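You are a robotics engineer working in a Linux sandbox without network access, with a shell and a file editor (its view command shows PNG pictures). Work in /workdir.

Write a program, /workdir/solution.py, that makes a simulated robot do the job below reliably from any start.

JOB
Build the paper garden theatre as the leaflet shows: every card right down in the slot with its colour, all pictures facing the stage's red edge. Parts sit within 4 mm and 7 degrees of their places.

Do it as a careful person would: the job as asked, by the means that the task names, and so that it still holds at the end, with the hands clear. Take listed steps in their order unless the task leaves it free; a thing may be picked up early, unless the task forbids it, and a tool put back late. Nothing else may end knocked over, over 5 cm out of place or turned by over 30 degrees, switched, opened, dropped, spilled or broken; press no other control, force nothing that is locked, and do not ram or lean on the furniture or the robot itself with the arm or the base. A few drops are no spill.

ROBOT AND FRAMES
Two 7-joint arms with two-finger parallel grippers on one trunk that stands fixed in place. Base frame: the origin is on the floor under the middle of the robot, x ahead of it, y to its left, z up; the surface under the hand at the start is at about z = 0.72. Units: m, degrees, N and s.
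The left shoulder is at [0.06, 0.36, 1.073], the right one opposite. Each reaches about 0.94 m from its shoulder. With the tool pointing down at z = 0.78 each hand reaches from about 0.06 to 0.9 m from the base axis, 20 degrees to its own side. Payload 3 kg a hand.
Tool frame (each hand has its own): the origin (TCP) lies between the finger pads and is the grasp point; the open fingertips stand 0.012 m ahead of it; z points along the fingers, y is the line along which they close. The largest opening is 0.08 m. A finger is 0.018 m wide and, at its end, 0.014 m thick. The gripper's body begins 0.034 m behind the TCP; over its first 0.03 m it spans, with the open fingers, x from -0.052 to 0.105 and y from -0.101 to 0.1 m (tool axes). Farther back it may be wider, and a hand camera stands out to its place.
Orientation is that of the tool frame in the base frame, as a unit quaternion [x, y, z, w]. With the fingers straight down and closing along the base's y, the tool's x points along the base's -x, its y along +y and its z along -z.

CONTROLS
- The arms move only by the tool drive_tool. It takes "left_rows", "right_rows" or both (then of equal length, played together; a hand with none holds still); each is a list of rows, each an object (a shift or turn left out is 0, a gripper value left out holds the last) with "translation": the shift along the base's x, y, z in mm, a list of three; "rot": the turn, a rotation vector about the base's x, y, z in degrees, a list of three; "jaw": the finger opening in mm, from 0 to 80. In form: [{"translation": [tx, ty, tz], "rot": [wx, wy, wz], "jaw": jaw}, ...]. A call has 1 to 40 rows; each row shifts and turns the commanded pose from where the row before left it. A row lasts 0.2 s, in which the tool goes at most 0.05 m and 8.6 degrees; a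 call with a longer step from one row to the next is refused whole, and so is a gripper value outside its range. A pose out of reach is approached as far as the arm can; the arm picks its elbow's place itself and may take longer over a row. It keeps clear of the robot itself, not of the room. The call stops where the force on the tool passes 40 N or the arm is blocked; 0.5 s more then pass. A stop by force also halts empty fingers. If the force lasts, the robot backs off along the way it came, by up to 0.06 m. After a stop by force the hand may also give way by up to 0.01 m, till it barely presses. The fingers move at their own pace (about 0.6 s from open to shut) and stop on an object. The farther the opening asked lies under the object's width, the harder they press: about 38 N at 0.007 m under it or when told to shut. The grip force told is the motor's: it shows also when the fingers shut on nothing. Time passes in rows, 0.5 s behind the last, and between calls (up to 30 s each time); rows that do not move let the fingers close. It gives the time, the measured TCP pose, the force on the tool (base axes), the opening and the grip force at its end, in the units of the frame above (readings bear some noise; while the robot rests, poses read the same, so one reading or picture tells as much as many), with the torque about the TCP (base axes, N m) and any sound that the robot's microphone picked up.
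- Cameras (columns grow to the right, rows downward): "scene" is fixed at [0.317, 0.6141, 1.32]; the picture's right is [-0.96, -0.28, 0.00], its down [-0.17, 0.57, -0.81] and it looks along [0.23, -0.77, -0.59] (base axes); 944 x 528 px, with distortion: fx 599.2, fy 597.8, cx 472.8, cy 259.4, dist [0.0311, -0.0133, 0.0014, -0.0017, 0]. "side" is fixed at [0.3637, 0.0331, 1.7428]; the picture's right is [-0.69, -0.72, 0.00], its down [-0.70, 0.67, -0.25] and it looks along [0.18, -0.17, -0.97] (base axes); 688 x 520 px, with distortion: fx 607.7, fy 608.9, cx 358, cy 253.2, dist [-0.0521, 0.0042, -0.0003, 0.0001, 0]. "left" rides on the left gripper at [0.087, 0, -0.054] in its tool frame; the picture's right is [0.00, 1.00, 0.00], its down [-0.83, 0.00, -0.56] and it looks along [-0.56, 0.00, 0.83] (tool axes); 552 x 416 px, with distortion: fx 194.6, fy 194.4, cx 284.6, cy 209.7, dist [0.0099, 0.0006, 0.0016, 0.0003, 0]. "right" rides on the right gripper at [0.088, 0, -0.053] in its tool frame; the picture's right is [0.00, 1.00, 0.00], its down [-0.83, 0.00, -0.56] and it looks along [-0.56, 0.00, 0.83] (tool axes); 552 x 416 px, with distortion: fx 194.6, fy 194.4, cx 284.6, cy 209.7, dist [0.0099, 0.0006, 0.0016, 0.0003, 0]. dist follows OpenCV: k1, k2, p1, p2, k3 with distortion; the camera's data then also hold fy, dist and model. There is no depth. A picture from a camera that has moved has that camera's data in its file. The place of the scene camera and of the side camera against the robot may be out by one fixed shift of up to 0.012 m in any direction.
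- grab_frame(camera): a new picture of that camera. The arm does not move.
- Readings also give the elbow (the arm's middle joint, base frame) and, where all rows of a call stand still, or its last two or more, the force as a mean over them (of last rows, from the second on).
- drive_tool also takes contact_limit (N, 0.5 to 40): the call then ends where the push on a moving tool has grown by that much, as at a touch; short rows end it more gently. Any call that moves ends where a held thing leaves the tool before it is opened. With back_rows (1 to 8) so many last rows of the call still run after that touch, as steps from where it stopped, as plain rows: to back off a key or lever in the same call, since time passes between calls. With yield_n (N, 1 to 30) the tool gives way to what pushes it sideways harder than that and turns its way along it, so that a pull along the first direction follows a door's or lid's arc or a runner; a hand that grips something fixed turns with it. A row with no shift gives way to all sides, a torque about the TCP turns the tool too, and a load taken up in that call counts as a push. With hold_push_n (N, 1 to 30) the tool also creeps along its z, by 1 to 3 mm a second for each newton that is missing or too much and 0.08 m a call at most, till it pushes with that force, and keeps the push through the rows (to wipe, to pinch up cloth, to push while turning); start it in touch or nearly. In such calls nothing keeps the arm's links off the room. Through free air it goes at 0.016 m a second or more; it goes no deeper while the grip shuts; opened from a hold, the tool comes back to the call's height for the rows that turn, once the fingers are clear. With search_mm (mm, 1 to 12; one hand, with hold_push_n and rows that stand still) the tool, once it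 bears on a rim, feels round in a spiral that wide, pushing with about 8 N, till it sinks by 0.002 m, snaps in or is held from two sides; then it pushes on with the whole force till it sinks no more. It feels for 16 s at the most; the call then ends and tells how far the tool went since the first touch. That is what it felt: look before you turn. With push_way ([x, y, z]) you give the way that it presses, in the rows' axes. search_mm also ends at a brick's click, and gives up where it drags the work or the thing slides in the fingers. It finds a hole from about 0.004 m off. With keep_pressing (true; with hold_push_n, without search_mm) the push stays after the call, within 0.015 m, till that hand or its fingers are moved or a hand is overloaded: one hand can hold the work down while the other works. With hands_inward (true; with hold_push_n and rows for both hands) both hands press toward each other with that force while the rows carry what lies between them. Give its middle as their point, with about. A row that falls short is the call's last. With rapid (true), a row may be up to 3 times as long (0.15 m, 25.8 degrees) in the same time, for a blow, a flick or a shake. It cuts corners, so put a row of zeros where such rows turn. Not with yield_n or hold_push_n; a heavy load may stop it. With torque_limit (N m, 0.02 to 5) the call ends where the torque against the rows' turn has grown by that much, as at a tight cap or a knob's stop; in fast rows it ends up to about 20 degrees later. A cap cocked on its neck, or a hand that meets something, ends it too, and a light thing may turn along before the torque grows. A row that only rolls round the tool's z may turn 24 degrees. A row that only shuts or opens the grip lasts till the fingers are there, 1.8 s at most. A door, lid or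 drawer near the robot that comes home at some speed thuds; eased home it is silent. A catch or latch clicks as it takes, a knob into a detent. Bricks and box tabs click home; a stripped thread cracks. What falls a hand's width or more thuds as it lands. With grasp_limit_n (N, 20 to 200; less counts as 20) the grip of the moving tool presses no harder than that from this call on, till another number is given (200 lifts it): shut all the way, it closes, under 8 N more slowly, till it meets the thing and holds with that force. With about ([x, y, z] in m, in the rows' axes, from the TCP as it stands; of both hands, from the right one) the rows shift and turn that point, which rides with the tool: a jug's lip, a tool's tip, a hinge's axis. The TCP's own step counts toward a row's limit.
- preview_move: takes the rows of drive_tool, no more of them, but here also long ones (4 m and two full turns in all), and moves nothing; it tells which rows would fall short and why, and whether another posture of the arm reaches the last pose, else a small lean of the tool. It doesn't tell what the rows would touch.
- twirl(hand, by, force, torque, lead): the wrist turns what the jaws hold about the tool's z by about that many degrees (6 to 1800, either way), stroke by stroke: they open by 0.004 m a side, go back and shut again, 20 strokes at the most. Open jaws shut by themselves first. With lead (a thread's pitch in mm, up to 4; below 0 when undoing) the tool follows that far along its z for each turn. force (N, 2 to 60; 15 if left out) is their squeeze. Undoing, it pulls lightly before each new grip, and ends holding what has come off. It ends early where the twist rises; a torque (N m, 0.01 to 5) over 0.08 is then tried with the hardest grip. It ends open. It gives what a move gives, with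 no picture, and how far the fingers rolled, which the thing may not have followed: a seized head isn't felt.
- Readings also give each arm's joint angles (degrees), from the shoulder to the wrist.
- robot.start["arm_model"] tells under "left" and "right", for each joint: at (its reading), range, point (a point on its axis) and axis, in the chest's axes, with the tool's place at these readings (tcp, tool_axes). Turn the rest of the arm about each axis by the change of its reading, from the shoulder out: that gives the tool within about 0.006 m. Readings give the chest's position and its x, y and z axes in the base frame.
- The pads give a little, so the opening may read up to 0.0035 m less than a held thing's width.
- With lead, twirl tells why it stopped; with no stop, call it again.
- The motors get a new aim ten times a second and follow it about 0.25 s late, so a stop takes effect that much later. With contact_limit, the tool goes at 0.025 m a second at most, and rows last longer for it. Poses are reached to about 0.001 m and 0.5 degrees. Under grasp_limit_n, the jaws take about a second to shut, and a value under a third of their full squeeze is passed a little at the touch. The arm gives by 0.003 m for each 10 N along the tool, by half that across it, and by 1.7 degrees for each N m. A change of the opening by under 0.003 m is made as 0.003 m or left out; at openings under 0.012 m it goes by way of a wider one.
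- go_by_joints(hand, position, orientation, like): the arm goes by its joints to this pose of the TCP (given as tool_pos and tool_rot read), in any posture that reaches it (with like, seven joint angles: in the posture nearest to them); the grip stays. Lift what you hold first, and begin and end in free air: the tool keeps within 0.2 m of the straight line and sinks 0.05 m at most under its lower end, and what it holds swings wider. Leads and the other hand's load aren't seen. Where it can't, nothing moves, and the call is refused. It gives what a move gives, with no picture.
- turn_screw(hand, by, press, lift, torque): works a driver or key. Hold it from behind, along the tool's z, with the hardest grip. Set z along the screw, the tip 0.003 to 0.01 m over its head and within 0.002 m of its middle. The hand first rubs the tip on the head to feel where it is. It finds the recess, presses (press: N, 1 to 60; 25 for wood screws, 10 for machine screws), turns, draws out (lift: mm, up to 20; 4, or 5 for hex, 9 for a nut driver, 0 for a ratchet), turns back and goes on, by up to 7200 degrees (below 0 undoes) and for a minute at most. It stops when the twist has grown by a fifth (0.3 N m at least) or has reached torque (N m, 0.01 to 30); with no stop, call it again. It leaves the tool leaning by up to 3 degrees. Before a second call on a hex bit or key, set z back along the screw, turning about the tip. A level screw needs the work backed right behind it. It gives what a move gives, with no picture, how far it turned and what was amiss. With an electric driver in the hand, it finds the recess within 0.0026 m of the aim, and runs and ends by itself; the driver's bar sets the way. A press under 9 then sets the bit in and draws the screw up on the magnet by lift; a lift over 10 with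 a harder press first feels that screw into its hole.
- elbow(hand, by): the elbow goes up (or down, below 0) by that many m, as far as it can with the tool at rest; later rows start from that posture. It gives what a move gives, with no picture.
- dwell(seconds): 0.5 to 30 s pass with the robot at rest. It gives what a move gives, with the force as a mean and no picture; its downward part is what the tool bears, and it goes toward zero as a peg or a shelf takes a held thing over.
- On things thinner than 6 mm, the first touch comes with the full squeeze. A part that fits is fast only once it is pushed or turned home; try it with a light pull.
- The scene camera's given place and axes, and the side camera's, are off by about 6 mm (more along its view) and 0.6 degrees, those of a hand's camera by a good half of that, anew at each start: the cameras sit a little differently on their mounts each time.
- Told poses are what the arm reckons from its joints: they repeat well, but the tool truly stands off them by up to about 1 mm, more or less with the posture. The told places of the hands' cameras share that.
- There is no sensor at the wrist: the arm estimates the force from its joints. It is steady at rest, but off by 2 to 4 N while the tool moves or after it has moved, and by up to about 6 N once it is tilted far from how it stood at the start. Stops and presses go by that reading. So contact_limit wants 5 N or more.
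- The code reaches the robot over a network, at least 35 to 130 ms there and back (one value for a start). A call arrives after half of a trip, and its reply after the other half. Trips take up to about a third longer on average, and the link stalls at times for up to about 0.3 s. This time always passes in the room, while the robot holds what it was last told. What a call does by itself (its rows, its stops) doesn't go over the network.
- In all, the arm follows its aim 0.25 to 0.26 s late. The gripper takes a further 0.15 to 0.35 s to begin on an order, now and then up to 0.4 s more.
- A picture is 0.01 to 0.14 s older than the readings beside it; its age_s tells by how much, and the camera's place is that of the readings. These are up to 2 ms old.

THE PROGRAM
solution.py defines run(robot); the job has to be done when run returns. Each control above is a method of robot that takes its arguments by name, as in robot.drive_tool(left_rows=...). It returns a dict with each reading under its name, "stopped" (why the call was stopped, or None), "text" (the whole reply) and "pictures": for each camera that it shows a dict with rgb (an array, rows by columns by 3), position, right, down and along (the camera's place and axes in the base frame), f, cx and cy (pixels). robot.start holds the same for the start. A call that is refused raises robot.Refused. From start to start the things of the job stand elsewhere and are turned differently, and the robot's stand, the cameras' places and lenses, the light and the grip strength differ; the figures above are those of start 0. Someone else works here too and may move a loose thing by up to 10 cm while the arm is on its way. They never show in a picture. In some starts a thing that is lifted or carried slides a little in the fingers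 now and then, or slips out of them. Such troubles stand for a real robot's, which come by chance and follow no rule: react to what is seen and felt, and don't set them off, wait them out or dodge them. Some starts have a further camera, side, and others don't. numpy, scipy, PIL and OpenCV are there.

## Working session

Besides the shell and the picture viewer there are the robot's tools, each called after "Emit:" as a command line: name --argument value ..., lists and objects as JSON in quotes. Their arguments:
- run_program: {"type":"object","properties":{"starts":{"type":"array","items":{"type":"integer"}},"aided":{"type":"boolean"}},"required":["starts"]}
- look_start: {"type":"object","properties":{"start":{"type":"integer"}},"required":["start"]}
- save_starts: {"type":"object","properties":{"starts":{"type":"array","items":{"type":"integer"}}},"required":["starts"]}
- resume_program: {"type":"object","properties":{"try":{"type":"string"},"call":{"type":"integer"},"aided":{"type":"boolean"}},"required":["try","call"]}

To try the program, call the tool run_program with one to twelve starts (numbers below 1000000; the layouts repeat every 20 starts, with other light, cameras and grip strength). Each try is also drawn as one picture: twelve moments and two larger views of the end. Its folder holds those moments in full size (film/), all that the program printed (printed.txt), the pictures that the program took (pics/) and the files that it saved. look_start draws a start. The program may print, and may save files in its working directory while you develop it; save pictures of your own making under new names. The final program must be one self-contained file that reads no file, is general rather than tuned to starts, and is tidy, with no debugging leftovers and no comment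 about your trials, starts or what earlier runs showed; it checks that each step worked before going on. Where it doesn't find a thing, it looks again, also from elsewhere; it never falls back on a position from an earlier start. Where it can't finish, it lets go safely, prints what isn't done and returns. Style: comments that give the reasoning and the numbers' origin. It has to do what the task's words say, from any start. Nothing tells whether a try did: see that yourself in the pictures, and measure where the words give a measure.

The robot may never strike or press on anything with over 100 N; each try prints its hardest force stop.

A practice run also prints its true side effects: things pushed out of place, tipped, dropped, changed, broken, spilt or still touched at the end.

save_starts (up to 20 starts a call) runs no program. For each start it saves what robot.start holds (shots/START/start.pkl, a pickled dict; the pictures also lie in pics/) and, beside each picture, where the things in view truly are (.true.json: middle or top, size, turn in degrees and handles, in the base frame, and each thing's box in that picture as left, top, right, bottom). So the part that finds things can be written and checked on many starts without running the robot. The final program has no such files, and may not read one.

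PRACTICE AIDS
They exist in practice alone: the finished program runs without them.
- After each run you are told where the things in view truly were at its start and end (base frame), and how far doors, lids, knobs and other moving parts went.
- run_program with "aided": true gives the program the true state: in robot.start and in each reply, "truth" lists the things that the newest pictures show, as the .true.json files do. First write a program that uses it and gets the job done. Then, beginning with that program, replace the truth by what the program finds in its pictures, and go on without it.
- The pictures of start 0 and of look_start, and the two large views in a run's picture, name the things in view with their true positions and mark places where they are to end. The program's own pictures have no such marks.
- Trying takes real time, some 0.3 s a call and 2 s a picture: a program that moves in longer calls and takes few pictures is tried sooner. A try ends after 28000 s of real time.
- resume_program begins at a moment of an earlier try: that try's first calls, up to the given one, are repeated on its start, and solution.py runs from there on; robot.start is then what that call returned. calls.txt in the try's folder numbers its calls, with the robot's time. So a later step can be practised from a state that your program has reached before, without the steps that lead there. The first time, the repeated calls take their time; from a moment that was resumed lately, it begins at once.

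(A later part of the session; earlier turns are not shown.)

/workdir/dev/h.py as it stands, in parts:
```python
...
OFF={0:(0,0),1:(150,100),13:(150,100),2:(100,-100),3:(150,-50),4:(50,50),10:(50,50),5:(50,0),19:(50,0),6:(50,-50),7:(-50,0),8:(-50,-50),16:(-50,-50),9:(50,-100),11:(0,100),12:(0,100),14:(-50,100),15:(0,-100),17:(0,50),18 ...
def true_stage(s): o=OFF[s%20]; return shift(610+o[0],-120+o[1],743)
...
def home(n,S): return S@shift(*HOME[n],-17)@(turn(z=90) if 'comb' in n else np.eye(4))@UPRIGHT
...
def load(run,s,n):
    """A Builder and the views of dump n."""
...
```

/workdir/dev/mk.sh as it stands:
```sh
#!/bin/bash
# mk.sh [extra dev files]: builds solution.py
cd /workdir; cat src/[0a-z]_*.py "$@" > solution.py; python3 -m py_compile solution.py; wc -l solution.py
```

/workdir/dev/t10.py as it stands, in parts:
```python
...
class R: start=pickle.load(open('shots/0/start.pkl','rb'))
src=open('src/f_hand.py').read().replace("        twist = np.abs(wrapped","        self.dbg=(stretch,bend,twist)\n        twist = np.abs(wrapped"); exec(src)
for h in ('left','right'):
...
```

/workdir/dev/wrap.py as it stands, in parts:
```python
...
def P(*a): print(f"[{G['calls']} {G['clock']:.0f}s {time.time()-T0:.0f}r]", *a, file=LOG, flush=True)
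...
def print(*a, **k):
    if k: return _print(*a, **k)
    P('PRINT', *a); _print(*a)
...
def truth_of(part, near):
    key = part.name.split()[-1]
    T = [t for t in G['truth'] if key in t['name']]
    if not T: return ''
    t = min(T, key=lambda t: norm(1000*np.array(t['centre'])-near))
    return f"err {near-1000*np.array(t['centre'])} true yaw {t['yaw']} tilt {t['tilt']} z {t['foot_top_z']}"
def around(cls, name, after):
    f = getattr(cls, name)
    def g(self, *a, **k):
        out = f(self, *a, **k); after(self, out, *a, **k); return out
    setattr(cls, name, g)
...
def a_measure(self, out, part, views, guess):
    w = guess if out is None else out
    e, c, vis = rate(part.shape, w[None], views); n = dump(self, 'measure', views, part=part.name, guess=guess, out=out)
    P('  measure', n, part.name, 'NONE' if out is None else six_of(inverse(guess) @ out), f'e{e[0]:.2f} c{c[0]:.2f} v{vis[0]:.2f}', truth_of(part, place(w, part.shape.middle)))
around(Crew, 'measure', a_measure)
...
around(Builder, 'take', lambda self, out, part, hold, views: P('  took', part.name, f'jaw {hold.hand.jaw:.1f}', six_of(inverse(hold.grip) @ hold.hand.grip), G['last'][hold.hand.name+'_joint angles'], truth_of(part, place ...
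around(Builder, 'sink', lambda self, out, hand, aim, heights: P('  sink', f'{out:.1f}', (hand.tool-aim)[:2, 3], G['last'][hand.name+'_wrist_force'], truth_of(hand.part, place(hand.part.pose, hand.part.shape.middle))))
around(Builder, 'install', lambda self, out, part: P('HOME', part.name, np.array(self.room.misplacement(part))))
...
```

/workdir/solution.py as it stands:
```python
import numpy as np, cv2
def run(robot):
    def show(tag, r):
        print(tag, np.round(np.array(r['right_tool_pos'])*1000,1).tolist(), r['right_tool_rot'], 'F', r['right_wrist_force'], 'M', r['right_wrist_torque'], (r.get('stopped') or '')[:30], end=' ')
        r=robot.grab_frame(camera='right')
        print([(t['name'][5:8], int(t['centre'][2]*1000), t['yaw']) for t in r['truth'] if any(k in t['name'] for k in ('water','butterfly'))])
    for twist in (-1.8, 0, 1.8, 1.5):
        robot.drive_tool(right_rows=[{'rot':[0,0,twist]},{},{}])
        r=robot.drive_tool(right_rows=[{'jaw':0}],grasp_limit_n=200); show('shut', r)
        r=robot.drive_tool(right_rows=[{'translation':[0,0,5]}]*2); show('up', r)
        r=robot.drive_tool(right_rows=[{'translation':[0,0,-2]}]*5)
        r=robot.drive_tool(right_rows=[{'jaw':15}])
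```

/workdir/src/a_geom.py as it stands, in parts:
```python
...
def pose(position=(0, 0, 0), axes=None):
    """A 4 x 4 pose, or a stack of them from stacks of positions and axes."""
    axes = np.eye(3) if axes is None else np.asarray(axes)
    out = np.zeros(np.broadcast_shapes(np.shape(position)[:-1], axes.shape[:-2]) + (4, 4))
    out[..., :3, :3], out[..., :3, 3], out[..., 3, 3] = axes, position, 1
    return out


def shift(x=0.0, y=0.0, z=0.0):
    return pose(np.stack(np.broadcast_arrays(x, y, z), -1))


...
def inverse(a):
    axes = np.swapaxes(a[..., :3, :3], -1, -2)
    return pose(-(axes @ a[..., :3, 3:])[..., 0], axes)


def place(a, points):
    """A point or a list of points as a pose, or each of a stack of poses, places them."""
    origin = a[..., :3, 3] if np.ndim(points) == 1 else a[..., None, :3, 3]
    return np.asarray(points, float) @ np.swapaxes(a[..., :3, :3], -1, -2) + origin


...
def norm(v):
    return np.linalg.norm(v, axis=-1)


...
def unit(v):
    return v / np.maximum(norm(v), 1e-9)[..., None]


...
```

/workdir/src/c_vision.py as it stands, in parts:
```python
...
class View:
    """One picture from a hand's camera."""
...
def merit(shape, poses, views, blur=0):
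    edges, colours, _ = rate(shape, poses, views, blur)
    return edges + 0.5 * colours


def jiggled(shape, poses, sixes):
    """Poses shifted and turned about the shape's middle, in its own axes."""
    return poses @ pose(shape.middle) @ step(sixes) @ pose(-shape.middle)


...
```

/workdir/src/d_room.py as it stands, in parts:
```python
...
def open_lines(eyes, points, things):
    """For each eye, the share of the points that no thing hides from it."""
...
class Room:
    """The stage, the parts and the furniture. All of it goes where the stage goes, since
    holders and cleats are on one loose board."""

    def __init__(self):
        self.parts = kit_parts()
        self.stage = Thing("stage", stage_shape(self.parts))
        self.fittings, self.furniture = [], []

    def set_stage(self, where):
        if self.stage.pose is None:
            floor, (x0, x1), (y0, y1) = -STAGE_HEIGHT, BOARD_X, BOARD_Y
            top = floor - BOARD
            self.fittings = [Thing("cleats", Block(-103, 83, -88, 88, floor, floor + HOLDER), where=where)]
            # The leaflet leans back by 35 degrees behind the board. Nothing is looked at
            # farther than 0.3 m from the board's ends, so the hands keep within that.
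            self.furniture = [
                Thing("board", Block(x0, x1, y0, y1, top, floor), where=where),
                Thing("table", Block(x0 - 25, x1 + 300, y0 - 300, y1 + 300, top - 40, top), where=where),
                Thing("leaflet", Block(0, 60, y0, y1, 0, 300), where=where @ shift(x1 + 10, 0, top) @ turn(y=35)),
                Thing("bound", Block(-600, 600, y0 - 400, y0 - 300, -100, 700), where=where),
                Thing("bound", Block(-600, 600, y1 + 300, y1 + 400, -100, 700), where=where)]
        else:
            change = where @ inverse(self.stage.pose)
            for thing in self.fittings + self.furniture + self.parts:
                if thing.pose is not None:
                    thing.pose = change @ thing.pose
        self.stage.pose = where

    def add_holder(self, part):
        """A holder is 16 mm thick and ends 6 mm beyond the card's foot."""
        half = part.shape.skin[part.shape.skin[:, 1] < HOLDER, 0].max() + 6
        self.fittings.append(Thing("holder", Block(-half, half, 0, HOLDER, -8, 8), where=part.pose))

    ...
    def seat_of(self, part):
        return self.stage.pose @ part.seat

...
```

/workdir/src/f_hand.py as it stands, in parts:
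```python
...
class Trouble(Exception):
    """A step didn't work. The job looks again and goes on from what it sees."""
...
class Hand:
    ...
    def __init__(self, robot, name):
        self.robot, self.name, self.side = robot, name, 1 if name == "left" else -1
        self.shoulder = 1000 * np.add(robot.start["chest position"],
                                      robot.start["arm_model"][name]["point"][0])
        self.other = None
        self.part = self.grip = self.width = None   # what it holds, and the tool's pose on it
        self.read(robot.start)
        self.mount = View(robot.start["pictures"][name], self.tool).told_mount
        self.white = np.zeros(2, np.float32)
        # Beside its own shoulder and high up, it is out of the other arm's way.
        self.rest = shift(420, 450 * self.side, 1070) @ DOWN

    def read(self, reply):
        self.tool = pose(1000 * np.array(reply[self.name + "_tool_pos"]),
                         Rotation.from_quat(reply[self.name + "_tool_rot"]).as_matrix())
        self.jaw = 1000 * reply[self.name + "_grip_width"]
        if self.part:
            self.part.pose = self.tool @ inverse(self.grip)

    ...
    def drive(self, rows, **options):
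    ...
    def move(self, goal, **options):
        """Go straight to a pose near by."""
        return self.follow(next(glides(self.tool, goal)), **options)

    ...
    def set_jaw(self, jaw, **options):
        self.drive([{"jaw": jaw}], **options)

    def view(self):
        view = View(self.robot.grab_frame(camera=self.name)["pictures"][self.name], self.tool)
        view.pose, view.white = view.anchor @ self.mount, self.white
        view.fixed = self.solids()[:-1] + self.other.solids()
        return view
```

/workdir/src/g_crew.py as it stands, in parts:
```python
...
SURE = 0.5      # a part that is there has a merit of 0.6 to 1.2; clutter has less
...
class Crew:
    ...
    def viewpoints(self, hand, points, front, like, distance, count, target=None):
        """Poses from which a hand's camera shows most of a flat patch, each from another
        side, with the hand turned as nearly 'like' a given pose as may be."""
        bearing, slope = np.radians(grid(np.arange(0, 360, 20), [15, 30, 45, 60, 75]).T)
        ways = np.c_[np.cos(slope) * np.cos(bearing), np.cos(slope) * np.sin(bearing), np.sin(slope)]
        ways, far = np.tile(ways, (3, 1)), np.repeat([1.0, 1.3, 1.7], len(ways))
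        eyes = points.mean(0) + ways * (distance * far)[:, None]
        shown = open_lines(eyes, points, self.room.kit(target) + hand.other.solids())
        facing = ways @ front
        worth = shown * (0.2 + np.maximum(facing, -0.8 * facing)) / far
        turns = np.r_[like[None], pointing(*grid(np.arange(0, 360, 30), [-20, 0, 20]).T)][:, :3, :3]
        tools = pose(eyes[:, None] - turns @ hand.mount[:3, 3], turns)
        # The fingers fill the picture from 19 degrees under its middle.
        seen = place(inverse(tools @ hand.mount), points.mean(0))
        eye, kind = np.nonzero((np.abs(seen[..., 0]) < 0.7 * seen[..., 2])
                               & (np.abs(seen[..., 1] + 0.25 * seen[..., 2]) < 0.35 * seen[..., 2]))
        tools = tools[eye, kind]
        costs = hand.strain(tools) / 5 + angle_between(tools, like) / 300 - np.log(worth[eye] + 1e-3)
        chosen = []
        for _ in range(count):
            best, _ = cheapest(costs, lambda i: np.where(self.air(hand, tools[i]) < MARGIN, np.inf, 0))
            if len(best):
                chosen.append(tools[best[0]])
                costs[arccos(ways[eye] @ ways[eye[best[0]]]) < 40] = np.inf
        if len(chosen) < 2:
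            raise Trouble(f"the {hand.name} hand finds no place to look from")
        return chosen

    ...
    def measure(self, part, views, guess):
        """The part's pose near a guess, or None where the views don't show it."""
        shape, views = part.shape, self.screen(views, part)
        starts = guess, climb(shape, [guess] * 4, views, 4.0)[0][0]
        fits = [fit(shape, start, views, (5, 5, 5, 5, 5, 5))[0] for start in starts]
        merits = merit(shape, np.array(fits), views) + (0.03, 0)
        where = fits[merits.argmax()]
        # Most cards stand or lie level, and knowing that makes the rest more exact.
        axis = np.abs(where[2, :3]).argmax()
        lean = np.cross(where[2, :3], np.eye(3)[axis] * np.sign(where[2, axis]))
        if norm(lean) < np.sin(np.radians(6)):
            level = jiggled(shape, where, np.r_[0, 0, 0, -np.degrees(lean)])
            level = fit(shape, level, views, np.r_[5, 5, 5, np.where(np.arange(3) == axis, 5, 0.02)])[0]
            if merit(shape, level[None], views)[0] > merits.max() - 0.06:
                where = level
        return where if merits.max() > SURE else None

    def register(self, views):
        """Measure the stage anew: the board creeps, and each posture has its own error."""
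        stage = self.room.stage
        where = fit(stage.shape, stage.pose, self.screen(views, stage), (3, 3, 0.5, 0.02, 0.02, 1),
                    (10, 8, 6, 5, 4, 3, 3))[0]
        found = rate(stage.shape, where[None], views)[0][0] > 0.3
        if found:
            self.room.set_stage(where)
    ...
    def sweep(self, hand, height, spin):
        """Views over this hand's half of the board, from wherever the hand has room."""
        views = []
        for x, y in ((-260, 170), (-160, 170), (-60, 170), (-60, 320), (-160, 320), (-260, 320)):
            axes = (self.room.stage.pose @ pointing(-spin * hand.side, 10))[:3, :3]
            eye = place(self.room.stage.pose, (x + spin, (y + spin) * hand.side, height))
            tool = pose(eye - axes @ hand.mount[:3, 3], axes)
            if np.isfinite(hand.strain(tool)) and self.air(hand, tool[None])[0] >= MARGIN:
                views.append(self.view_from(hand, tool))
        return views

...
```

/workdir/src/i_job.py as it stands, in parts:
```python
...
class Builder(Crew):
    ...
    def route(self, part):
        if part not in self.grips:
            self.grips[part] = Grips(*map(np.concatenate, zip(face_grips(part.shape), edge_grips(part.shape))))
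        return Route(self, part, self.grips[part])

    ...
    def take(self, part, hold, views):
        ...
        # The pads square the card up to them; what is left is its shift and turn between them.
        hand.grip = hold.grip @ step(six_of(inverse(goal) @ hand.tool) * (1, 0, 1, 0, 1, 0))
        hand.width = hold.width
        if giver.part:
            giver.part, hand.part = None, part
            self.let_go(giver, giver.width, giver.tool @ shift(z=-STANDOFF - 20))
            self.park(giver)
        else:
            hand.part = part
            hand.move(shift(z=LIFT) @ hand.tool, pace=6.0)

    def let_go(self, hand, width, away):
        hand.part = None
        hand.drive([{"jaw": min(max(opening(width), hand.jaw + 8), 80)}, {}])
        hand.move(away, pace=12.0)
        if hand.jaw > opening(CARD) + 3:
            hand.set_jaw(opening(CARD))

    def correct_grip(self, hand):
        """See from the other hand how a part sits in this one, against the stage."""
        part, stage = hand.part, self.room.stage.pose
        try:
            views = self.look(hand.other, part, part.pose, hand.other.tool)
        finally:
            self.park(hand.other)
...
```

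```bash
cd /workdir; cat > dev/ed.py <<'E'
def ed(f,*pairs):
    p='/workdir/src/'+f if '/' not in f else '/workdir/'+f; s=open(p).read()
    for a,b in zip(pairs[::2],pairs[1::2]):
        assert s.count(a)==1,(f,s.count(a),a)
        s=s.replace(a,b)
    open(p,'w').write(s)
E
python3 - <<'E'
exec(open('dev/ed.py').read())
ed('f_hand.py',
'''        self.mount = View(robot.start["pictures"][name], self.tool).told_mount
''','''        view = View(robot.start["pictures"][name], self.tool)
        self.mount = view.told_mount
        self.eye = inverse(self.tool) @ view.pose   # the camera in the tool's frame
''',
'''        self.jaw = 1000 * reply[self.name + "_grip_width"]
''','''        self.jaw = 1000 * reply[self.name + "_grip_width"]
        self.force = np.array(reply[self.name + "_wrist_force"])
''',
'''        self.drive([{"jaw": jaw}], **options)
''','''        # The jolt of the first touch may halt the fingers; they go on when told again.
        for _ in range(3):
            if not self.drive([{"jaw": jaw}], **options):
                return
''')
ed('g_crew.py',
'turns @ hand.mount[:3, 3]','turns @ hand.eye[:3, 3]',
'inverse(tools @ hand.mount)','inverse(tools @ hand.eye)',
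'axes @ hand.mount[:3, 3]','axes @ hand.eye[:3, 3]',
'''        where = fits[merits.argmax()]
        # Most cards stand or lie level, and knowing that makes the rest more exact.
        axis = np.abs(where[2, :3]).argmax()
        lean = np.cross(where[2, :3], np.eye(3)[axis] * np.sign(where[2, axis]))
        if norm(lean) < np.sin(np.radians(6)):
            level = jiggled(shape, where, np.r_[0, 0, 0, -np.degrees(lean)])
            level = fit(shape, level, views, np.r_[5, 5, 5, np.where(np.arange(3) == axis, 5, 0.02)])[0]
            if merit(shape, level[None], views)[0] > merits.max() - 0.06:
                where = level
        return where if merits.max() > SURE else None
''','''        where = fits[merits.argmax()]
        if merits.max() < SURE:
            return None
        # Slots and holders are square to the stage, and most fallen cards lie level. Where
        # the views allow either, it is more exact than the turn that they measure.
        own = inverse(self.room.stage.pose) @ where
        axis = np.abs(own[2, :3]).argmax()
        square = Rotation.create_group("O")
        square = (Rotation.from_matrix(own[:3, :3]).inv() * square).as_rotvec(degrees=True)
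        level = np.degrees(np.cross(np.eye(3)[axis] * np.sign(own[2, axis]), own[2, :3]))
        for change, free in ((square[norm(square).argmin()], np.zeros(3)), (level, np.eye(3)[axis])):
            if norm(change) < 5:
                neat = jiggled(shape, where, np.r_[0, 0, 0, change])
                neat = fit(shape, neat, views, np.r_[5, 5, 5, 0.02 + 5 * free])[0]
                if merit(shape, neat[None], views)[0] > merits.max() - 0.08:
                    return neat
        return where
''')
ed('d_room.py',
'''    """The stage, the parts and the furniture. All of it goes where the stage goes, since
    holders and cleats are on one loose board."""''','''    """The stage, the parts and the furniture. The kit goes where the stage goes, since
    holders and cleats are on one loose board."""''',
'self.fittings + self.furniture + self.parts:','self.fittings + self.furniture[:1] + self.parts:')
ed('i_job.py',
'''            hand.part = part
            hand.move(shift(z=LIFT) @ hand.tool, pace=6.0)
''','''            hand.part = part
            self.lift(hand)

    def lift(self, hand):
        """Draw a part up. If it jams in its holder, the loose board comes along."""
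        start, before = hand.tool, hand.force[2]
        hand.move(shift(z=LIFT + 2) @ start, pace=3.0)
        # The joints' friction reads 2 to 4 N against the last move, so end going down, as
        # before the grip. One end of the board weighs 7 N.
        hand.move(shift(z=LIFT) @ start, still=2)
        if hand.force[2] < before - 5:
            name = hand.part.name
            hand.move(start, pace=2.0)
            self.let_go(hand, hand.width, start @ shift(z=-STANDOFF))
            raise Trouble(f"the {name} sticks")
''')
ed('dev/wrap.py',
'''f'e{e[0]:.2f} c{c[0]:.2f} v{vis[0]:.2f}', truth_of(part, place(w''','''f'e{e[0]:.2f} c{c[0]:.2f} v{vis[0]:.2f}', [round(float(merit(part.shape, w[None], [v])[0]), 2) for v in views], truth_of(part, place(w''',
'''around(Builder, 'sink',''','''_lift = Builder.lift
def a_lift(self, hand):
    f = hand.force
    try: _lift(self, hand)
    finally: P('  lift', f, hand.force)
Builder.lift = a_lift
around(Builder, 'sink',''')
E
cat dev/t11.py | head -40
```

```text
exec(open('dev/h.py').read())
class R: start=pickle.load(open('shots/0/start.pkl','rb'))
B=Builder(R); parts=B.room.parts
for s in map(int,sys.argv[1:]):
    S=true_stage(s); B.room.stage.pose=None; B.room.set_stage(S)
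    for p in parts: p.pose=home(p.name,S); B.room.add_holder(p)
    o=''; t=time.time()
    for p in parts:
        try:
            r=B.route(p)
            o+=p.name[:4]+':'+'>'.join(f"{h.hand.name[0]}({h.grip[0,3]:.0f},{h.grip[1,3]:.0f},{np.degrees(np.arctan2(h.grip[0,2],-h.grip[1,2])):.0f}{'+' if h.grip[2,1]>0 else '-'})"+(f't{h.tip:.0f}' if h.tip else '') for h in r.holds)+(f'T{r.tip:.0f}' if r.tip else '')+' '
        except Trouble as e: o+=p.name+':NONE '
        p.pose=B.room.seat_of(p)
    print(s,OFF[s],round(time.time()-t),o,flush=True)
```

```bash
cd /workdir; cat > dev/t12.py <<'E'
exec(open('dev/h.py').read())
class R: start=pickle.load(open('shots/0/start.pkl','rb'))
B=Builder(R); parts=B.room.parts
for h in B.hands: h.tool=h.rest; h.jaw=15
def vp(h,p,like):
    shape=p.shape; pts=place(p.pose,np.c_[shape.spots,np.zeros(len(shape.spots))])
    try: T=B.viewpoints(h,pts,p.pose[:3,2],like,85+shape.span/2,2,p)
    except Trouble: return 'NONE'
    E=np.array([(t@h.eye)[:3,3] for t in T]); sh=open_lines(E,pts,B.room.kit(p)); f=unit(E-pts.mean(0))@p.pose[:3,2]
    return '/'.join(f'{a*100:.0f}f{b*10:.0f}' for a,b in zip(sh,f))
for s in map(int,sys.argv[1:]):
    S=true_stage(s); B.room.stage.pose=None; B.room.set_stage(S)
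    for p in parts: p.pose=None
    B.view_from=lambda h,t: t
    o='sweep '+str([len(B.sweep(h,217,sp)) for sp in (0,45) for h in B.hands])
    for p in parts[10:]: p.pose=home(p.name,S)
    o+=str([len(B.sweep(h,142,sp)) for sp in (0,45) for h in B.hands])
    for p in parts: p.pose=home(p.name,S); B.room.add_holder(p)
    t=time.time()
    for p in parts:
        r=B.route(p); h=r.holds[0].hand
        o+=' '+p.name[:4]+':'+vp(h,p,p.pose@r.holds[0].grip)
        p.pose=B.room.seat_of(p); o+='>'+vp(h,p,p.pose@r.holds[0].grip)
    print(s,OFF[s],round(time.time()-t),o,flush=True)
E
(python3 dev/t12.py 1 8 & python3 dev/t12.py 0 3; wait)
```

```text
1 (150, 100) 26 sweep [6, 6, 6, 6][6, 4, 6, 1] bird:84f9/84f-9>76f8/76f-5 tree:85f8/85f-7>77f7/77f-5 butt:89f7/89f-8>89f8/89f5 lupi:85f8/85f-8>77f5/77f7 tuli:85f8/85f-8>85f8/85f5 dais:85f8/85f-8>85f7/85f-5 wate:84f8/84f-8>76f8/76f-7 toad:84f8/84f-8>76f9/76f4 rose:85f8/85f-8>85f7/79f-7 gate:89f8/89f-7>89f7/89f-7 back:87f5/87f5>76f8/87f3 gree:82f5/62f7>80f8/82f3 yell:76f5/76f5>71f8/76f3 purp:78f8/78f-7>78f9/78f4 pink:79f8/79f-7>76f8/79f5 righ:74f7/74f-7>87f-9/97f5 left:74f7/74f-7>84f7/89f-9 sign:71f8/71f5>100f8/100f5
0 (0, 0) 28 sweep [4, 6, 6, 6][4, 4, 6, 1] bird:84f7/84f-9>76f8/76f-7 tree:85f8/85f-8>77f5/77f-7 butt:89f7/89f-8>89f8/89f-7 lupi:85f-8/85f7>77f5/77f-5 tuli:85f-8/85f5>85f8/85f-7 dais:85f7/85f-8>85f7/85f-5 wate:84f8/84f-8>76f7/76f-7 toad:84f8/84f-8>76f5/76f-5 rose:85f7/85f-8>85f7/79f-7 gate:89f8/89f-8>89f7/89f-7 back:87f5/87f-7>78f8/87f-7 gree:82f5/82f-5>80f8/80f5 yell:76f5/76f-7>71f7/71f5 purp:78f8/78f-7>78f8/75f5 pink:79f8/79f-8>76f7/76f7 righ:74f7/74f-7>89f-7/89f7 left:74f7/74f-7>89f7/89f-7 sign:71f8/71f5>100f8/98f-8
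3 (150, -50) 10 sweep [6, 6, 6, 5][6, 4, 6, 1] bird:84f9/84f-9>76f8/76f-5 tree:85f8/85f-7>77f5/77f8 butt:89f7/89f-8>89f8/89f-5 lupi:85f8/85f-8>77f5/77f7 tuli:85f8/85f-8>85f8/85f-7 dais:85f8/85f-8>85f7/85f-5 wate:84f8/84f-8>76f8/76f-7 toad:84f8/84f-8>76f9/76f-5 rose:85f8/85f-8>85f7/79f-7 gate:89f8/89f-7>89f7/89f-7 back:87f5/87f2>78f8/85f5 gree:82f5/82f-5>80f8/80f5 yell:76f5/62f7>68f8/71f5 purp:78f8/78f-7>78f8/75f5 pink:79f8/79f7>74f8/79f5 righ:74f7/74f5>89f7/89f-7 left:74f7/74f-7>89f-8/100f-5 sign:71f8/71f5>100f8/98f-8
8 (-50, -50) 16 sweep [4, 6, 4, 6][4, 3, 4, 1] bird:84f-9/84f5>76f8/76f-7 tree:85f8/85f-8>77f5/77f-7 butt:89f7/89f-8>89f8/89f-7 lupi:85f-8/85f7>77f5/77f-5 tuli:85f-8/85f5>85f8/85f-7 dais:85f-8/85f7>85f7/85f-5 wate:84f8/84f-8>76f7/76f-7 toad:84f7/84f-8>76f5/76f-5 rose:85f8/85f-8>85f8/85f7 gate:89f8/89f-8>89f7/89f-7 back:87f5/87f-7>78f8/87f-7 gree:82f5/82f-5>80f8/80f5 yell:76f5/76f-8>71f7/71f5 purp:78f7/78f-7>78f7/72f7 pink:79f8/79f-8>76f7/76f7 righ:74f7/74f-7>89f7/89f-7 left:74f7/74f-7>89f7/89f-7 sign:71f8/71f5>98f7/98f-8
```

```bash
cd /workdir; dev/mk.sh dev/wrap.py
```

```text
1662 solution.py
```

Emit:
run_program --starts '[1,2,8,9,14,17]' --aided true

```text
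start 1: the program ran to its end; ended at 780 s after 427 calls; force stops 0; side effects: none; picture: runs/014_start1/film.png
truly, at the start (base frame, m): card rose middle [0.615, -0.16, 0.756], turned -90.0 degrees; card tulip middle [0.615, -0.228, 0.757], turned -90.0 degrees; card daisy middle [0.615, -0.296, 0.757], turned -90.0 degrees; card lupin middle [0.615, -0.364, 0.758], turned -90.0 degrees; card toadstool middle [0.69, -0.16, 0.75], turned -90.0 degrees; card bird middle [0.69, -0.228, 0.753], turned -90.0 degrees; card butterfly middle [0.69, -0.296, 0.756], turned -90.0 degrees; card watering can middle [0.69, -0.364, 0.747], turned -90.0 degrees; card clipped tree middle [0.765, -0.16, 0.758], turned -90.0 degrees; card gate middle [0.765, -0.228, 0.749], turned -90.0 degrees; card backdrop middle [0.842, 0.18, 0.782], turned -90.0 degrees; card arch middle [0.668, 0.18, 0.782], turned -90.0 degrees; card arch middle [0.784, 0.18, 0.782], turned -90.0 degrees; card arch middle [0.61, 0.18, 0.782], turned -90.0 degrees; card arch middle [0.726, 0.18, 0.782], turned -90.0 degrees; card comb middle [0.73, 0.295, 0.742], turned 0.0 degrees
truly, at the end (base frame, m): card rose middle [0.717, -0.057, 0.76], turned -90.0 degrees; card tulip middle [0.746, -0.052, 0.761], turned -89.0 degrees; card daisy middle [0.746, 0.021, 0.761], turned -90.0 degrees; card lupin middle [0.776, 0.012, 0.762], turned -90.0 degrees; card toadstool middle [0.683, 0.029, 0.754], turned -90.0 degrees; card bird middle [0.805, -0.032, 0.757], turned -90.0 degrees; card butterfly middle [0.776, -0.042, 0.76], turned -89.0 degrees; card watering can middle [0.683, -0.066, 0.751], turned -90.0 degrees; card clipped tree middle [0.805, 0.001, 0.762], turned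 -90.0 degrees; card gate middle [0.716, -0.016, 0.753], turned -90.0 degrees; card backdrop middle [0.844, 0.19, 0.739], turned -89.0 degrees; card arch middle [0.668, 0.184, 0.782], turned -90.0 degrees; card arch middle [0.784, 0.185, 0.782], turned -90.0 degrees; card arch middle [0.61, 0.184, 0.782], turned -90.0 degrees; card arch middle [0.726, 0.185, 0.782], turned -90.0 degrees; card comb middle [0.73, 0.3, 0.742], turned 0.0 degrees
the backdrop sticks; looking again
the backdrop is not where it was; looking again
there is no way to get the backdrop from where it is into its slot; looking again
there is no way to get the backdrop from where it is into its slot; looking again
there is no way to get the backdrop from where it is into its slot; looking again
there is no way to get the backdrop from where it is into its slot; looking again
there is no way to get the backdrop from where it is into its slot; looking again
there is no way to get the backdrop from where it is into its slot; looking again
Not done: backdrop, green arch, yellow arch, purple arch, pink arch, right comb, left comb, sign

start 2: the program ran to its end; ended at 53 s after 21 calls; force stops 0; side effects: none; picture: runs/014_start2/film.png
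truly, at the start (base frame, m): card rose middle [0.565, -0.36, 0.756], turned -90.0 degrees; card tulip middle [0.565, -0.428, 0.757], turned -90.0 degrees; card daisy middle [0.565, -0.496, 0.757], turned -90.0 degrees; card lupin middle [0.565, -0.564, 0.758], turned -90.0 degrees; card toadstool middle [0.64, -0.36, 0.75], turned -90.0 degrees; card bird middle [0.64, -0.428, 0.753], turned -90.0 degrees; card butterfly middle [0.64, -0.496, 0.756], turned -90.0 degrees; card watering can middle [0.64, -0.564, 0.747], turned -90.0 degrees; card clipped tree middle [0.715, -0.36, 0.758], turned -90.0 degrees; card gate middle [0.715, -0.428, 0.749], turned -90.0 degrees; card backdrop middle [0.792, -0.02, 0.782], turned -90.0 degrees; card arch middle [0.618, -0.02, 0.782], turned -90.0 degrees; card arch middle [0.734, -0.02, 0.782], turned -90.0 degrees; card arch middle [0.56, -0.02, 0.782], turned -90.0 degrees; card arch middle [0.676, -0.02, 0.782], turned -90.0 degrees; card comb middle [0.68, 0.095, 0.742], turned 0.0 degrees
truly, at the end (base frame, m): card rose middle [0.565, -0.36, 0.756], turned -90.0 degrees; card tulip middle [0.565, -0.428, 0.757], turned -90.0 degrees; card daisy middle [0.565, -0.496, 0.757], turned -90.0 degrees; card lupin middle [0.565, -0.564, 0.758], turned -90.0 degrees; card toadstool middle [0.64, -0.36, 0.75], turned -90.0 degrees; card bird middle [0.64, -0.428, 0.753], turned -90.0 degrees; card butterfly middle [0.64, -0.496, 0.756], turned -90.0 degrees; card watering can middle [0.64, -0.564, 0.747], turned -90.0 degrees; card clipped tree middle [0.715, -0.36, 0.758], turned -90.0 degrees; card gate middle [0.715, -0.428, 0.749], turned -90.0 degrees; card backdrop middle [0.792, -0.02, 0.782], turned -90.0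 degrees; card arch middle [0.618, -0.02, 0.782], turned -90.0 degrees; card arch middle [0.734, -0.02, 0.782], turned -90.0 degrees; card arch middle [0.56, -0.02, 0.782], turned -90.0 degrees; card arch middle [0.676, -0.02, 0.782], turned -90.0 degrees; card comb middle [0.68, 0.095, 0.742], turned 0.0 degrees
the left hand has no free way
Not done: bird, tree, butterfly, lupin, tulip, daisy, watering can, toadstool, rose, gate, backdrop, green arch, yellow arch, purple arch, pink arch, right comb, left comb, sign

start 8: the program ran to its end; ended at 51 s after 21 calls; force stops 0; side effects: none; picture: runs/014_start8/film.png
truly, at the start (base frame, m): card rose middle [0.415, -0.31, 0.756], turned -90.0 degrees; card tulip middle [0.415, -0.378, 0.757], turned -90.0 degrees; card daisy middle [0.415, -0.446, 0.757], turned -90.0 degrees; card lupin middle [0.415, -0.514, 0.758], turned -90.0 degrees; card toadstool middle [0.49, -0.31, 0.75], turned -90.0 degrees; card bird middle [0.49, -0.378, 0.753], turned -90.0 degrees; card butterfly middle [0.49, -0.446, 0.756], turned -90.0 degrees; card watering can middle [0.49, -0.514, 0.747], turned -90.0 degrees; card clipped tree middle [0.565, -0.31, 0.758], turned -90.0 degrees; card gate middle [0.565, -0.378, 0.749], turned -90.0 degrees; card backdrop middle [0.642, 0.03, 0.782], turned -90.0 degrees; card arch middle [0.468, 0.03, 0.782], turned -90.0 degrees; card arch middle [0.584, 0.03, 0.782], turned -90.0 degrees; card arch middle [0.41, 0.03, 0.782], turned -90.0 degrees; card arch middle [0.526, 0.03, 0.782], turned -90.0 degrees; card comb middle [0.53, 0.145, 0.742], turned 0.0 degrees
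truly, at the end (base frame, m): card rose middle [0.415, -0.31, 0.756], turned -90.0 degrees; card tulip middle [0.415, -0.378, 0.757], turned -90.0 degrees; card daisy middle [0.415, -0.446, 0.757], turned -90.0 degrees; card lupin middle [0.415, -0.514, 0.758], turned -90.0 degrees; card toadstool middle [0.49, -0.31, 0.75], turned -90.0 degrees; card bird middle [0.49, -0.378, 0.753], turned -90.0 degrees; card butterfly middle [0.49, -0.446, 0.756], turned -90.0 degrees; card watering can middle [0.49, -0.514, 0.747], turned -90.0 degrees; card clipped tree middle [0.565, -0.31, 0.758], turned -90.0 degrees; card gate middle [0.565, -0.378, 0.749], turned -90.0 degrees; card backdrop middle [0.642, 0.03, 0.782], turned -90.0 degrees; card arch middle [0.468, 0.03, 0.782], turned -90.0 degrees; card arch middle [0.584, 0.03, 0.782], turned -90.0 degrees; card arch middle [0.41, 0.03, 0.782], turned -90.0 degrees; card arch middle [0.526, 0.03, 0.782], turned -90.0 degrees; card comb middle [0.53, 0.145, 0.742], turned 0.0 degrees
the left hand has no free way
Not done: bird, tree, butterfly, lupin, tulip, daisy, watering can, toadstool, rose, gate, backdrop, green arch, yellow arch, purple arch, pink arch, right comb, left comb, sign

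start 9: the program ran to its end; ended at 50 s after 21 calls; force stops 0; side effects: none; picture: runs/014_start9/film.png
truly, at the start (base frame, m): card rose middle [0.515, -0.36, 0.756], turned -90.0 degrees; card tulip middle [0.515, -0.428, 0.757], turned -90.0 degrees; card daisy middle [0.515, -0.496, 0.757], turned -90.0 degrees; card lupin middle [0.515, -0.564, 0.758], turned -90.0 degrees; card toadstool middle [0.59, -0.36, 0.75], turned -90.0 degrees; card bird middle [0.59, -0.428, 0.753], turned -90.0 degrees; card butterfly middle [0.59, -0.496, 0.756], turned -90.0 degrees; card watering can middle [0.59, -0.564, 0.747], turned -90.0 degrees; card clipped tree middle [0.665, -0.36, 0.758], turned -90.0 degrees; card gate middle [0.665, -0.428, 0.749], turned -90.0 degrees; card backdrop middle [0.742, -0.02, 0.782], turned -90.0 degrees; card arch middle [0.568, -0.02, 0.782], turned -90.0 degrees; card arch middle [0.684, -0.02, 0.782], turned -90.0 degrees; card arch middle [0.51, -0.02, 0.782], turned -90.0 degrees; card arch middle [0.626, -0.02, 0.782], turned -90.0 degrees; card comb middle [0.63, 0.095, 0.742], turned 0.0 degrees
truly, at the end (base frame, m): card rose middle [0.515, -0.36, 0.756], turned -90.0 degrees; card tulip middle [0.515, -0.428, 0.757], turned -90.0 degrees; card daisy middle [0.515, -0.496, 0.757], turned -90.0 degrees; card lupin middle [0.515, -0.564, 0.758], turned -90.0 degrees; card toadstool middle [0.59, -0.36, 0.75], turned -90.0 degrees; card bird middle [0.59, -0.428, 0.753], turned -90.0 degrees; card butterfly middle [0.59, -0.496, 0.756], turned -90.0 degrees; card watering can middle [0.59, -0.564, 0.747], turned -90.0 degrees; card clipped tree middle [0.665, -0.36, 0.758], turned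 -90.0 degrees; card gate middle [0.665, -0.428, 0.749], turned -90.0 degrees; card backdrop middle [0.742, -0.02, 0.782], turned -90.0 degrees; card arch middle [0.568, -0.02, 0.782], turned -90.0 degrees; card arch middle [0.684, -0.02, 0.782], turned -90.0 degrees; card arch middle [0.51, -0.02, 0.782], turned -90.0 degrees; card arch middle [0.626, -0.02, 0.782], turned -90.0 degrees; card comb middle [0.63, 0.095, 0.742], turned 0.0 degrees
the left hand has no free way
Not done: bird, tree, butterfly, lupin, tulip, daisy, watering can, toadstool, rose, gate, backdrop, green arch, yellow arch, purple arch, pink arch, right comb, left comb, sign

start 14: the program ran to its end; ended at 976 s after 547 calls; force stops 2, the hardest at 54 N; side effects: none; picture: runs/014_start14/film.png
truly, at the start (base frame, m): card rose middle [0.415, -0.16, 0.756], turned -90.0 degrees; card tulip middle [0.415, -0.228, 0.757], turned -90.0 degrees; card daisy middle [0.415, -0.296, 0.757], turned -90.0 degrees; card lupin middle [0.415, -0.364, 0.758], turned -90.0 degrees; card toadstool middle [0.49, -0.16, 0.75], turned -90.0 degrees; card bird middle [0.49, -0.228, 0.753], turned -90.0 degrees; card butterfly middle [0.49, -0.296, 0.756], turned -90.0 degrees; card watering can middle [0.49, -0.364, 0.747], turned -90.0 degrees; card clipped tree middle [0.565, -0.16, 0.758], turned -90.0 degrees; card gate middle [0.565, -0.228, 0.749], turned -90.0 degrees; card backdrop middle [0.642, 0.18, 0.782], turned -90.0 degrees; card arch middle [0.468, 0.18, 0.782], turned -90.0 degrees; card arch middle [0.584, 0.18, 0.782], turned -90.0 degrees; card arch middle [0.41, 0.18, 0.782], turned -90.0 degrees; card arch middle [0.526, 0.18, 0.782], turned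 -90.0 degrees; card comb middle [0.53, 0.295, 0.742], turned 0.0 degrees
truly, at the end (base frame, m): card rose middle [0.516, -0.065, 0.76], turned -90.0 degrees; card tulip middle [0.545, -0.06, 0.761], turned -90.0 degrees; card daisy middle [0.546, 0.012, 0.761], turned -90.0 degrees; card lupin middle [0.576, 0.003, 0.762], turned -90.0 degrees; card toadstool middle [0.483, 0.022, 0.754], turned -90.0 degrees; card bird middle [0.606, -0.041, 0.757], turned -90.0 degrees; card butterfly middle [0.576, -0.05, 0.76], turned -90.0 degrees; card watering can middle [0.483, -0.074, 0.751], turned -90.0 degrees; card clipped tree middle [0.606, -0.008, 0.762], turned -90.0 degrees; card gate middle [0.516, -0.024, 0.753], turned -91.0 degrees; card backdrop middle [0.621, -0.024, 0.786], turned -90.0 degrees; card arch middle [0.591, -0.023, 0.786], turned -90.0 degrees; card arch middle [0.561, -0.023, 0.786], turned -90.0 degrees; card arch middle [0.528, -0.024, 0.787], turned -90.0 degrees; card arch middle [0.527, 0.177, 0.782], turned -90.0 degrees; card comb middle [0.531, 0.292, 0.742], turned 0.0 degrees
the right hand was stopped on its way; looking again
the right hand was stopped on its way; looking again
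the right hand was stopped on its way; looking again
the right hand was stopped on its way; looking again
the right hand was stopped on its way; looking again
the right hand was stopped on its way; looking again
the right hand was stopped on its way; looking again
the right hand was stopped on its way; looking again
the right hand was stopped on its way
Not done: pink arch, right comb, left comb, sign

start 17: the program ran to its end; ended at 1000 s after 583 calls; force stops 0; side effects: none; picture: runs/014_start17/film.png
truly, at the start (base frame, m): card rose middle [0.465, -0.21, 0.756], turned -90.0 degrees; card tulip middle [0.465, -0.278, 0.757], turned -90.0 degrees; card daisy middle [0.465, -0.346, 0.757], turned -90.0 degrees; card lupin middle [0.465, -0.414, 0.758], turned -90.0 degrees; card toadstool middle [0.54, -0.21, 0.75], turned -90.0 degrees; card bird middle [0.54, -0.278, 0.753], turned -90.0 degrees; card butterfly middle [0.54, -0.346, 0.756], turned -90.0 degrees; card watering can middle [0.54, -0.414, 0.747], turned -90.0 degrees; card clipped tree middle [0.615, -0.21, 0.758], turned -90.0 degrees; card gate middle [0.615, -0.278, 0.749], turned -90.0 degrees; card backdrop middle [0.692, 0.13, 0.782], turned -90.0 degrees; card arch middle [0.518, 0.13, 0.782], turned -90.0 degrees; card arch middle [0.634, 0.13, 0.782], turned -90.0 degrees; card arch middle [0.46, 0.13, 0.782], turned -90.0 degrees; card arch middle [0.576, 0.13, 0.782], turned -90.0 degrees; card comb middle [0.58, 0.245, 0.742], turned 0.0 degrees
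truly, at the end (base frame, m): card rose middle [0.564, -0.111, 0.76], turned -90.0 degrees; card tulip middle [0.594, -0.106, 0.761], turned -90.0 degrees; card daisy middle [0.594, -0.033, 0.761], turned -90.0 degrees; card lupin middle [0.624, -0.043, 0.762], turned -90.0 degrees; card toadstool middle [0.531, -0.024, 0.754], turned -90.0 degrees; card bird middle [0.654, -0.087, 0.757], turned -90.0 degrees; card butterfly middle [0.624, -0.096, 0.76], turned -90.0 degrees; card watering can middle [0.531, -0.12, 0.751], turned -90.0 degrees; card clipped tree middle [0.654, -0.054, 0.762], turned -90.0 degrees; card gate middle [0.564, -0.069, 0.753], turned -90.0 degrees; card backdrop middle [0.669, -0.069, 0.786], turned -90.0 degrees; card arch middle [0.639, -0.069, 0.786], turned -90.0 degrees; card arch middle [0.609, -0.069, 0.786], turned -90.0 degrees; card arch middle [0.579, -0.07, 0.786], turned -90.0 degrees; card arch middle [0.549, -0.07, 0.786], turned -90.0 degrees; card comb middle [0.577, 0.263, 0.735], turned 0.0 degrees
the left comb slipped out of the left hand; looking again
there is no way to get the left comb from where it is into its slot; looking again
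there is no way to get the left comb from where it is into its slot; looking again
there is no way to get the left comb from where it is into its slot; looking again
there is no way to get the left comb from where it is into its slot; looking again
there is no way to get the left comb from where it is into its slot; looking again
there is no way to get the left comb from where it is into its slot; looking again
there is no way to get the left comb from where it is into its slot; looking again
Not done: left comb, sign
```

```bash
cd /workdir; python3 - <<'E'
import re
for s in (1,14,17):
    L=open(f'runs/014_start{s}/log.txt').read().splitlines()
    errs=[];mer=[]
    for l in L:
        m=re.search(r'measure \d+ ([a-z ]+) \[.*?\] e([\d.]+) c([\d.-]+) v([\d.]+) (\[.*?\]) err \[(.*?)\]',l)
        if m: errs.append([float(x) for x in m[6].split()]); mer.append((m[1][:5],min(eval(m[5]))))
    import numpy as np; e=np.array(errs); print(s,len(e),'err sd',e.std(0).round(2),'max',np.abs(e).max(0),'low per-view',sorted(mer,key=lambda t:t[1])[:6])
    print(' regs',[re.search(r' e([\d.-]+)$',l)[1] for l in L if 'register' in l])
    print(' lifts',[round(float(m[2].split()[2])-float(m[1].split()[2]),1) for l in L for m in [re.search(r'lift \[(.*?)\] \[(.*?)\]',l)] if m])
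    print(' sinks',[re.search(r'sink ([\d.-]+)',l)[1] for l in L if 'sink' in l])
E
grep -n -A12 'route backdrop' runs/014_start1/log.txt | cut -c1-220 | head -24; echo;  grep -A14 'route pink' runs/014_start14/log.txt | cut -c1-250 | head -16
```

```text
1 33 err sd [0.54 2.   0.69] max [2.2 9.  3. ] low per-view [('backd', 0.15), ('gate', 0.35), ('butte', 0.44), ('bird', 0.46), ('lupin', 0.46), ('tree', 0.47)]
 regs ['0.85', '0.58', '0.81', '0.87', '0.77', '0.84', '0.80', '0.46', '0.77', '0.85']
 lifts [-0.4, 0.9, -0.6, -0.9, -0.6, -0.2, -1.3, -2.1, 0.5, -1.5, -3.6]
 sinks ['6.2', '2.0', '0.9', '1.6', '1.3', '1.0', '0.5', '1.7', '0.9', '1.3']
14 45 err sd [0.34 0.41 0.39] max [1.1 0.9 0.9] low per-view [('lupin', 0.35), ('butte', 0.44), ('water', 0.46), ('rose', 0.46), ('bird', 0.47), ('tree', 0.53)]
 regs ['0.83', '0.85', '0.81', '0.86', '0.78', '0.81', '0.76', '0.48', '0.75', '0.84', '0.79', '0.70', '0.72', '0.71']
 lifts [-0.3, 0.3, -0.4, 0.0, 0.3, 1.4, -0.1, 0.6, -2.1, -0.3, -0.5, 1.0, 0.0, 1.3, 0.4]
 sinks ['0.8', '0.2', '0.7', '13.0', '0.0', '0.2', '1.4', '0.2', '1.5', '1.1', '1.2', '1.7', '1.1', '0.8', '1.6', '-0.1']
17 51 err sd [ 4.07 52.27 13.3 ] max [ 29.  370.3  96.2] low per-view [('water', 0.29), ('bird', 0.4), ('tree', 0.48), ('butte', 0.48), ('lupin', 0.49), ('toads', 0.49)]
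 regs ['0.82', '0.85', '0.81', '0.87', '0.77', '0.81', '0.80', '0.44', '0.77', '0.85', '0.75', '0.60', '0.67', '0.67', '0.65', '0.61']
 lifts [-0.8, 0.1, -1.9, -0.2, -0.1, -0.2, 0.0, 0.7, -0.3, 0.3, -1.4, -0.1, -0.8, -1.2, -0.7, -0.3, -2.4]
 sinks ['0.4', '1.2', '0.7', '0.9', '1.2', '0.6', '2.5', '1.1', '0.5', '0.8', '1.5', '4.9', '0.6', '5.1', '1.0', '1.2']
101:[390 662s 808r] route backdrop left(-46,103) z[ 0.5 -0.9  0. ] w3 t0 T0
102-[395 678s 816r]   measure 49 backdrop [ 4.6  2.6 -4.1  2.6  4.8 -3.8] e0.64 c0.39 v0.44 [0.62, 0.75] err [ 0.8 -9.   3. ] true yaw -90.0 tilt 0 z [0.726, 0.839]
103:[395 678s 816r] route backdrop left(-53,100) z[ 0.5 -0.9  0. ] w3 t0 T0
104-[397 683s 819r]   measure 50 backdrop [-2.  -1.1 -1.7  0.2  0.1 -0.1] e0.67 c0.40 v0.43 [0.59, 0.77, 0.48] err [ 2.2 -6.9  2.2] true yaw -90.0 tilt 0 z [0.726, 0.839]
105-[406 702s 847r]   lift [ 3.9 -0.2  1.5] [ 2.4 -0.7 -2.1]
106-[406 702s 847r] PRINT the backdrop sticks; looking again
107:[406 702s 848r] route backdrop left(-46,103) z[ 0.5 -0.9  0. ] w3 t0 T0
108-[412 710s 855r]   measure 51 backdrop NONE e0.01 c-0.29 v0.74 [-0.14, -0.12] err [  5.2 -14.8  59.6] true yaw -89.0 tilt 90 z [0.738, 0.741]
109-[412 710s 855r] PRINT the backdrop is not where it was; looking again
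110-[426 746s 890r]   measure 52 backdrop [-0.5  0.7  0.1 -0.2 -0.6 -0.5] e0.78 c0.72 v0.68 [1.01, 0.97, 0.77, 0.15, 0.93, 1.09] err [-0.1  1.5  2. ] true yaw -89.0 tilt 90 z [0.738, 0.741]
111-[426 746s 896r] PRINT there is no way to get the backdrop from where it is into its slot; looking again
112-[426 746s 902r] PRINT there is no way to get the backdrop from where it is into its slot; looking again
113-[426 746s 908r] PRINT there is no way to get the backdrop from where it is into its slot; looking again
114-[426 746s 915r] PRINT there is no way to get the backdrop from where it is into its slot; looking again
115-[426 746s 922r] PRINT there is no way to get the backdrop from where it is into its slot; looking again
116-[426 746s 928r] PRINT there is no way to get the backdrop from where it is into its slot; looking again
117-[427 780s 940r] PRINT Not done: backdrop, green arch, yellow arch, purple arch, pink arch, right comb, left comb, sign
118-[427 780s 940r] END

[508 832s 1019r] route pink arch left(0,109) z[ 0. -1.  0.] w3 t0 > right(0,7) z[0. 1. 0.] w3 t0 > left(69,106) z[-0.9 -0.5  0. ] w3 t0 T3
[514 848s 1027r]   measure 65 pink arch [ 0.4 -0.7  0.   0.  -0.2  0. ] e0.70 c0.38 v0.63 [0.81, 0.86] err [-0.   0.1  0.3] true yaw -90.0 tilt 0 z [0.726, 0.839]
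[516 851s 1029r]   measure 66 pink arch [ 0.   0.   0.1  0.  -0.  -0. ] e0.75 c0.38 v0.66 [0.82, 0.88, 0.75] err [-0.2  0.   0.4] true yaw -90.0 tilt 0 z [0.726, 0.839]
[522 864s 1040r]   lift [ 0.9 -0.5 -0.6] [ 1.9 -0.1 -0.2]
[522 864s 1040r]   took pink arch jaw 2.3 [-0.2  0.   0.2  0.  -0.1  0. ] [49.0, 15.2, -26.3, 136.9, 13.7, 30.1, -78.0] err [-0.1  0.2  0.3] true yaw -90.0 tilt 0 z [0.751, 0.864]
[530 891s 1067r]   measure 67 pink arch [-0.2 -0.2 -0.2  0.3 -0.2 -0.1] e0.79 c0.37 v0.57 [0.9, 0.95] err [-0.2  0.1 -0.1] true yaw 0.0 tilt 90 z [0.813, 0.933]
[531 895s 1070r] STOP right stopped in row 13 (right hand): the arm was blocked; the commanded pose is now the measured one None [ 453.2 -169.1  883.4] [2.7, -1.0, 0.2] 0.0149
[531 895s 1070r] PRINT the right hand was stopped on its way; looking again
[537 909s 1090r]   sink -0.1 [ 0.2 -0.3] [-0.3, 2.0, 5.8] err [ 0.2 -0.1 -0.7] true yaw -90.0 tilt 0 z [0.726, 0.839]
[539 913s 1103r] route pink arch left(0,109) z[ 0. -1.  0.] w3 t0 > right(0,7) z[0. 1. 0.] w3 t0 > left(69,106) z[-0.9 -0.5  0. ] w3 t0 T3
[540 922s 1107r] STOP right stopped in row 2 (right hand): the arm was blocked; the commanded pose is now the measured one None [ 451.9 -168.4  884.4] [2.6, -0.7, 0.4] 0.0149
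[540 922s 1107r] PRINT the right hand was stopped on its way; looking again
[540 922s 1115r] route pink arch left(0,109) z[ 0. -1.  0.] w3 t0 > right(0,7) z[0. 1. 0.] w3 t0 > left(69,106) z[-0.9 -0.5  0. ] w3 t0 T3
[541 931s 1120r] STOP right stopped in row 2 (right hand): the arm was blocked; the commanded pose is now the measured one None [ 451.2 -168.   885.9] [3.0, -0.7, -0.3] 0.0149
[541 931s 1120r] PRINT the right hand was stopped on its way; looking again
[541 931s 1127r] route pink arch left(0,109) z[ 0. -1.  0.] w3 t0 > right(0,7) z[0. 1. 0.] w3 t0 > left(69,106) z[-0.9 -0.5  0. ] w3 t0 T3
```

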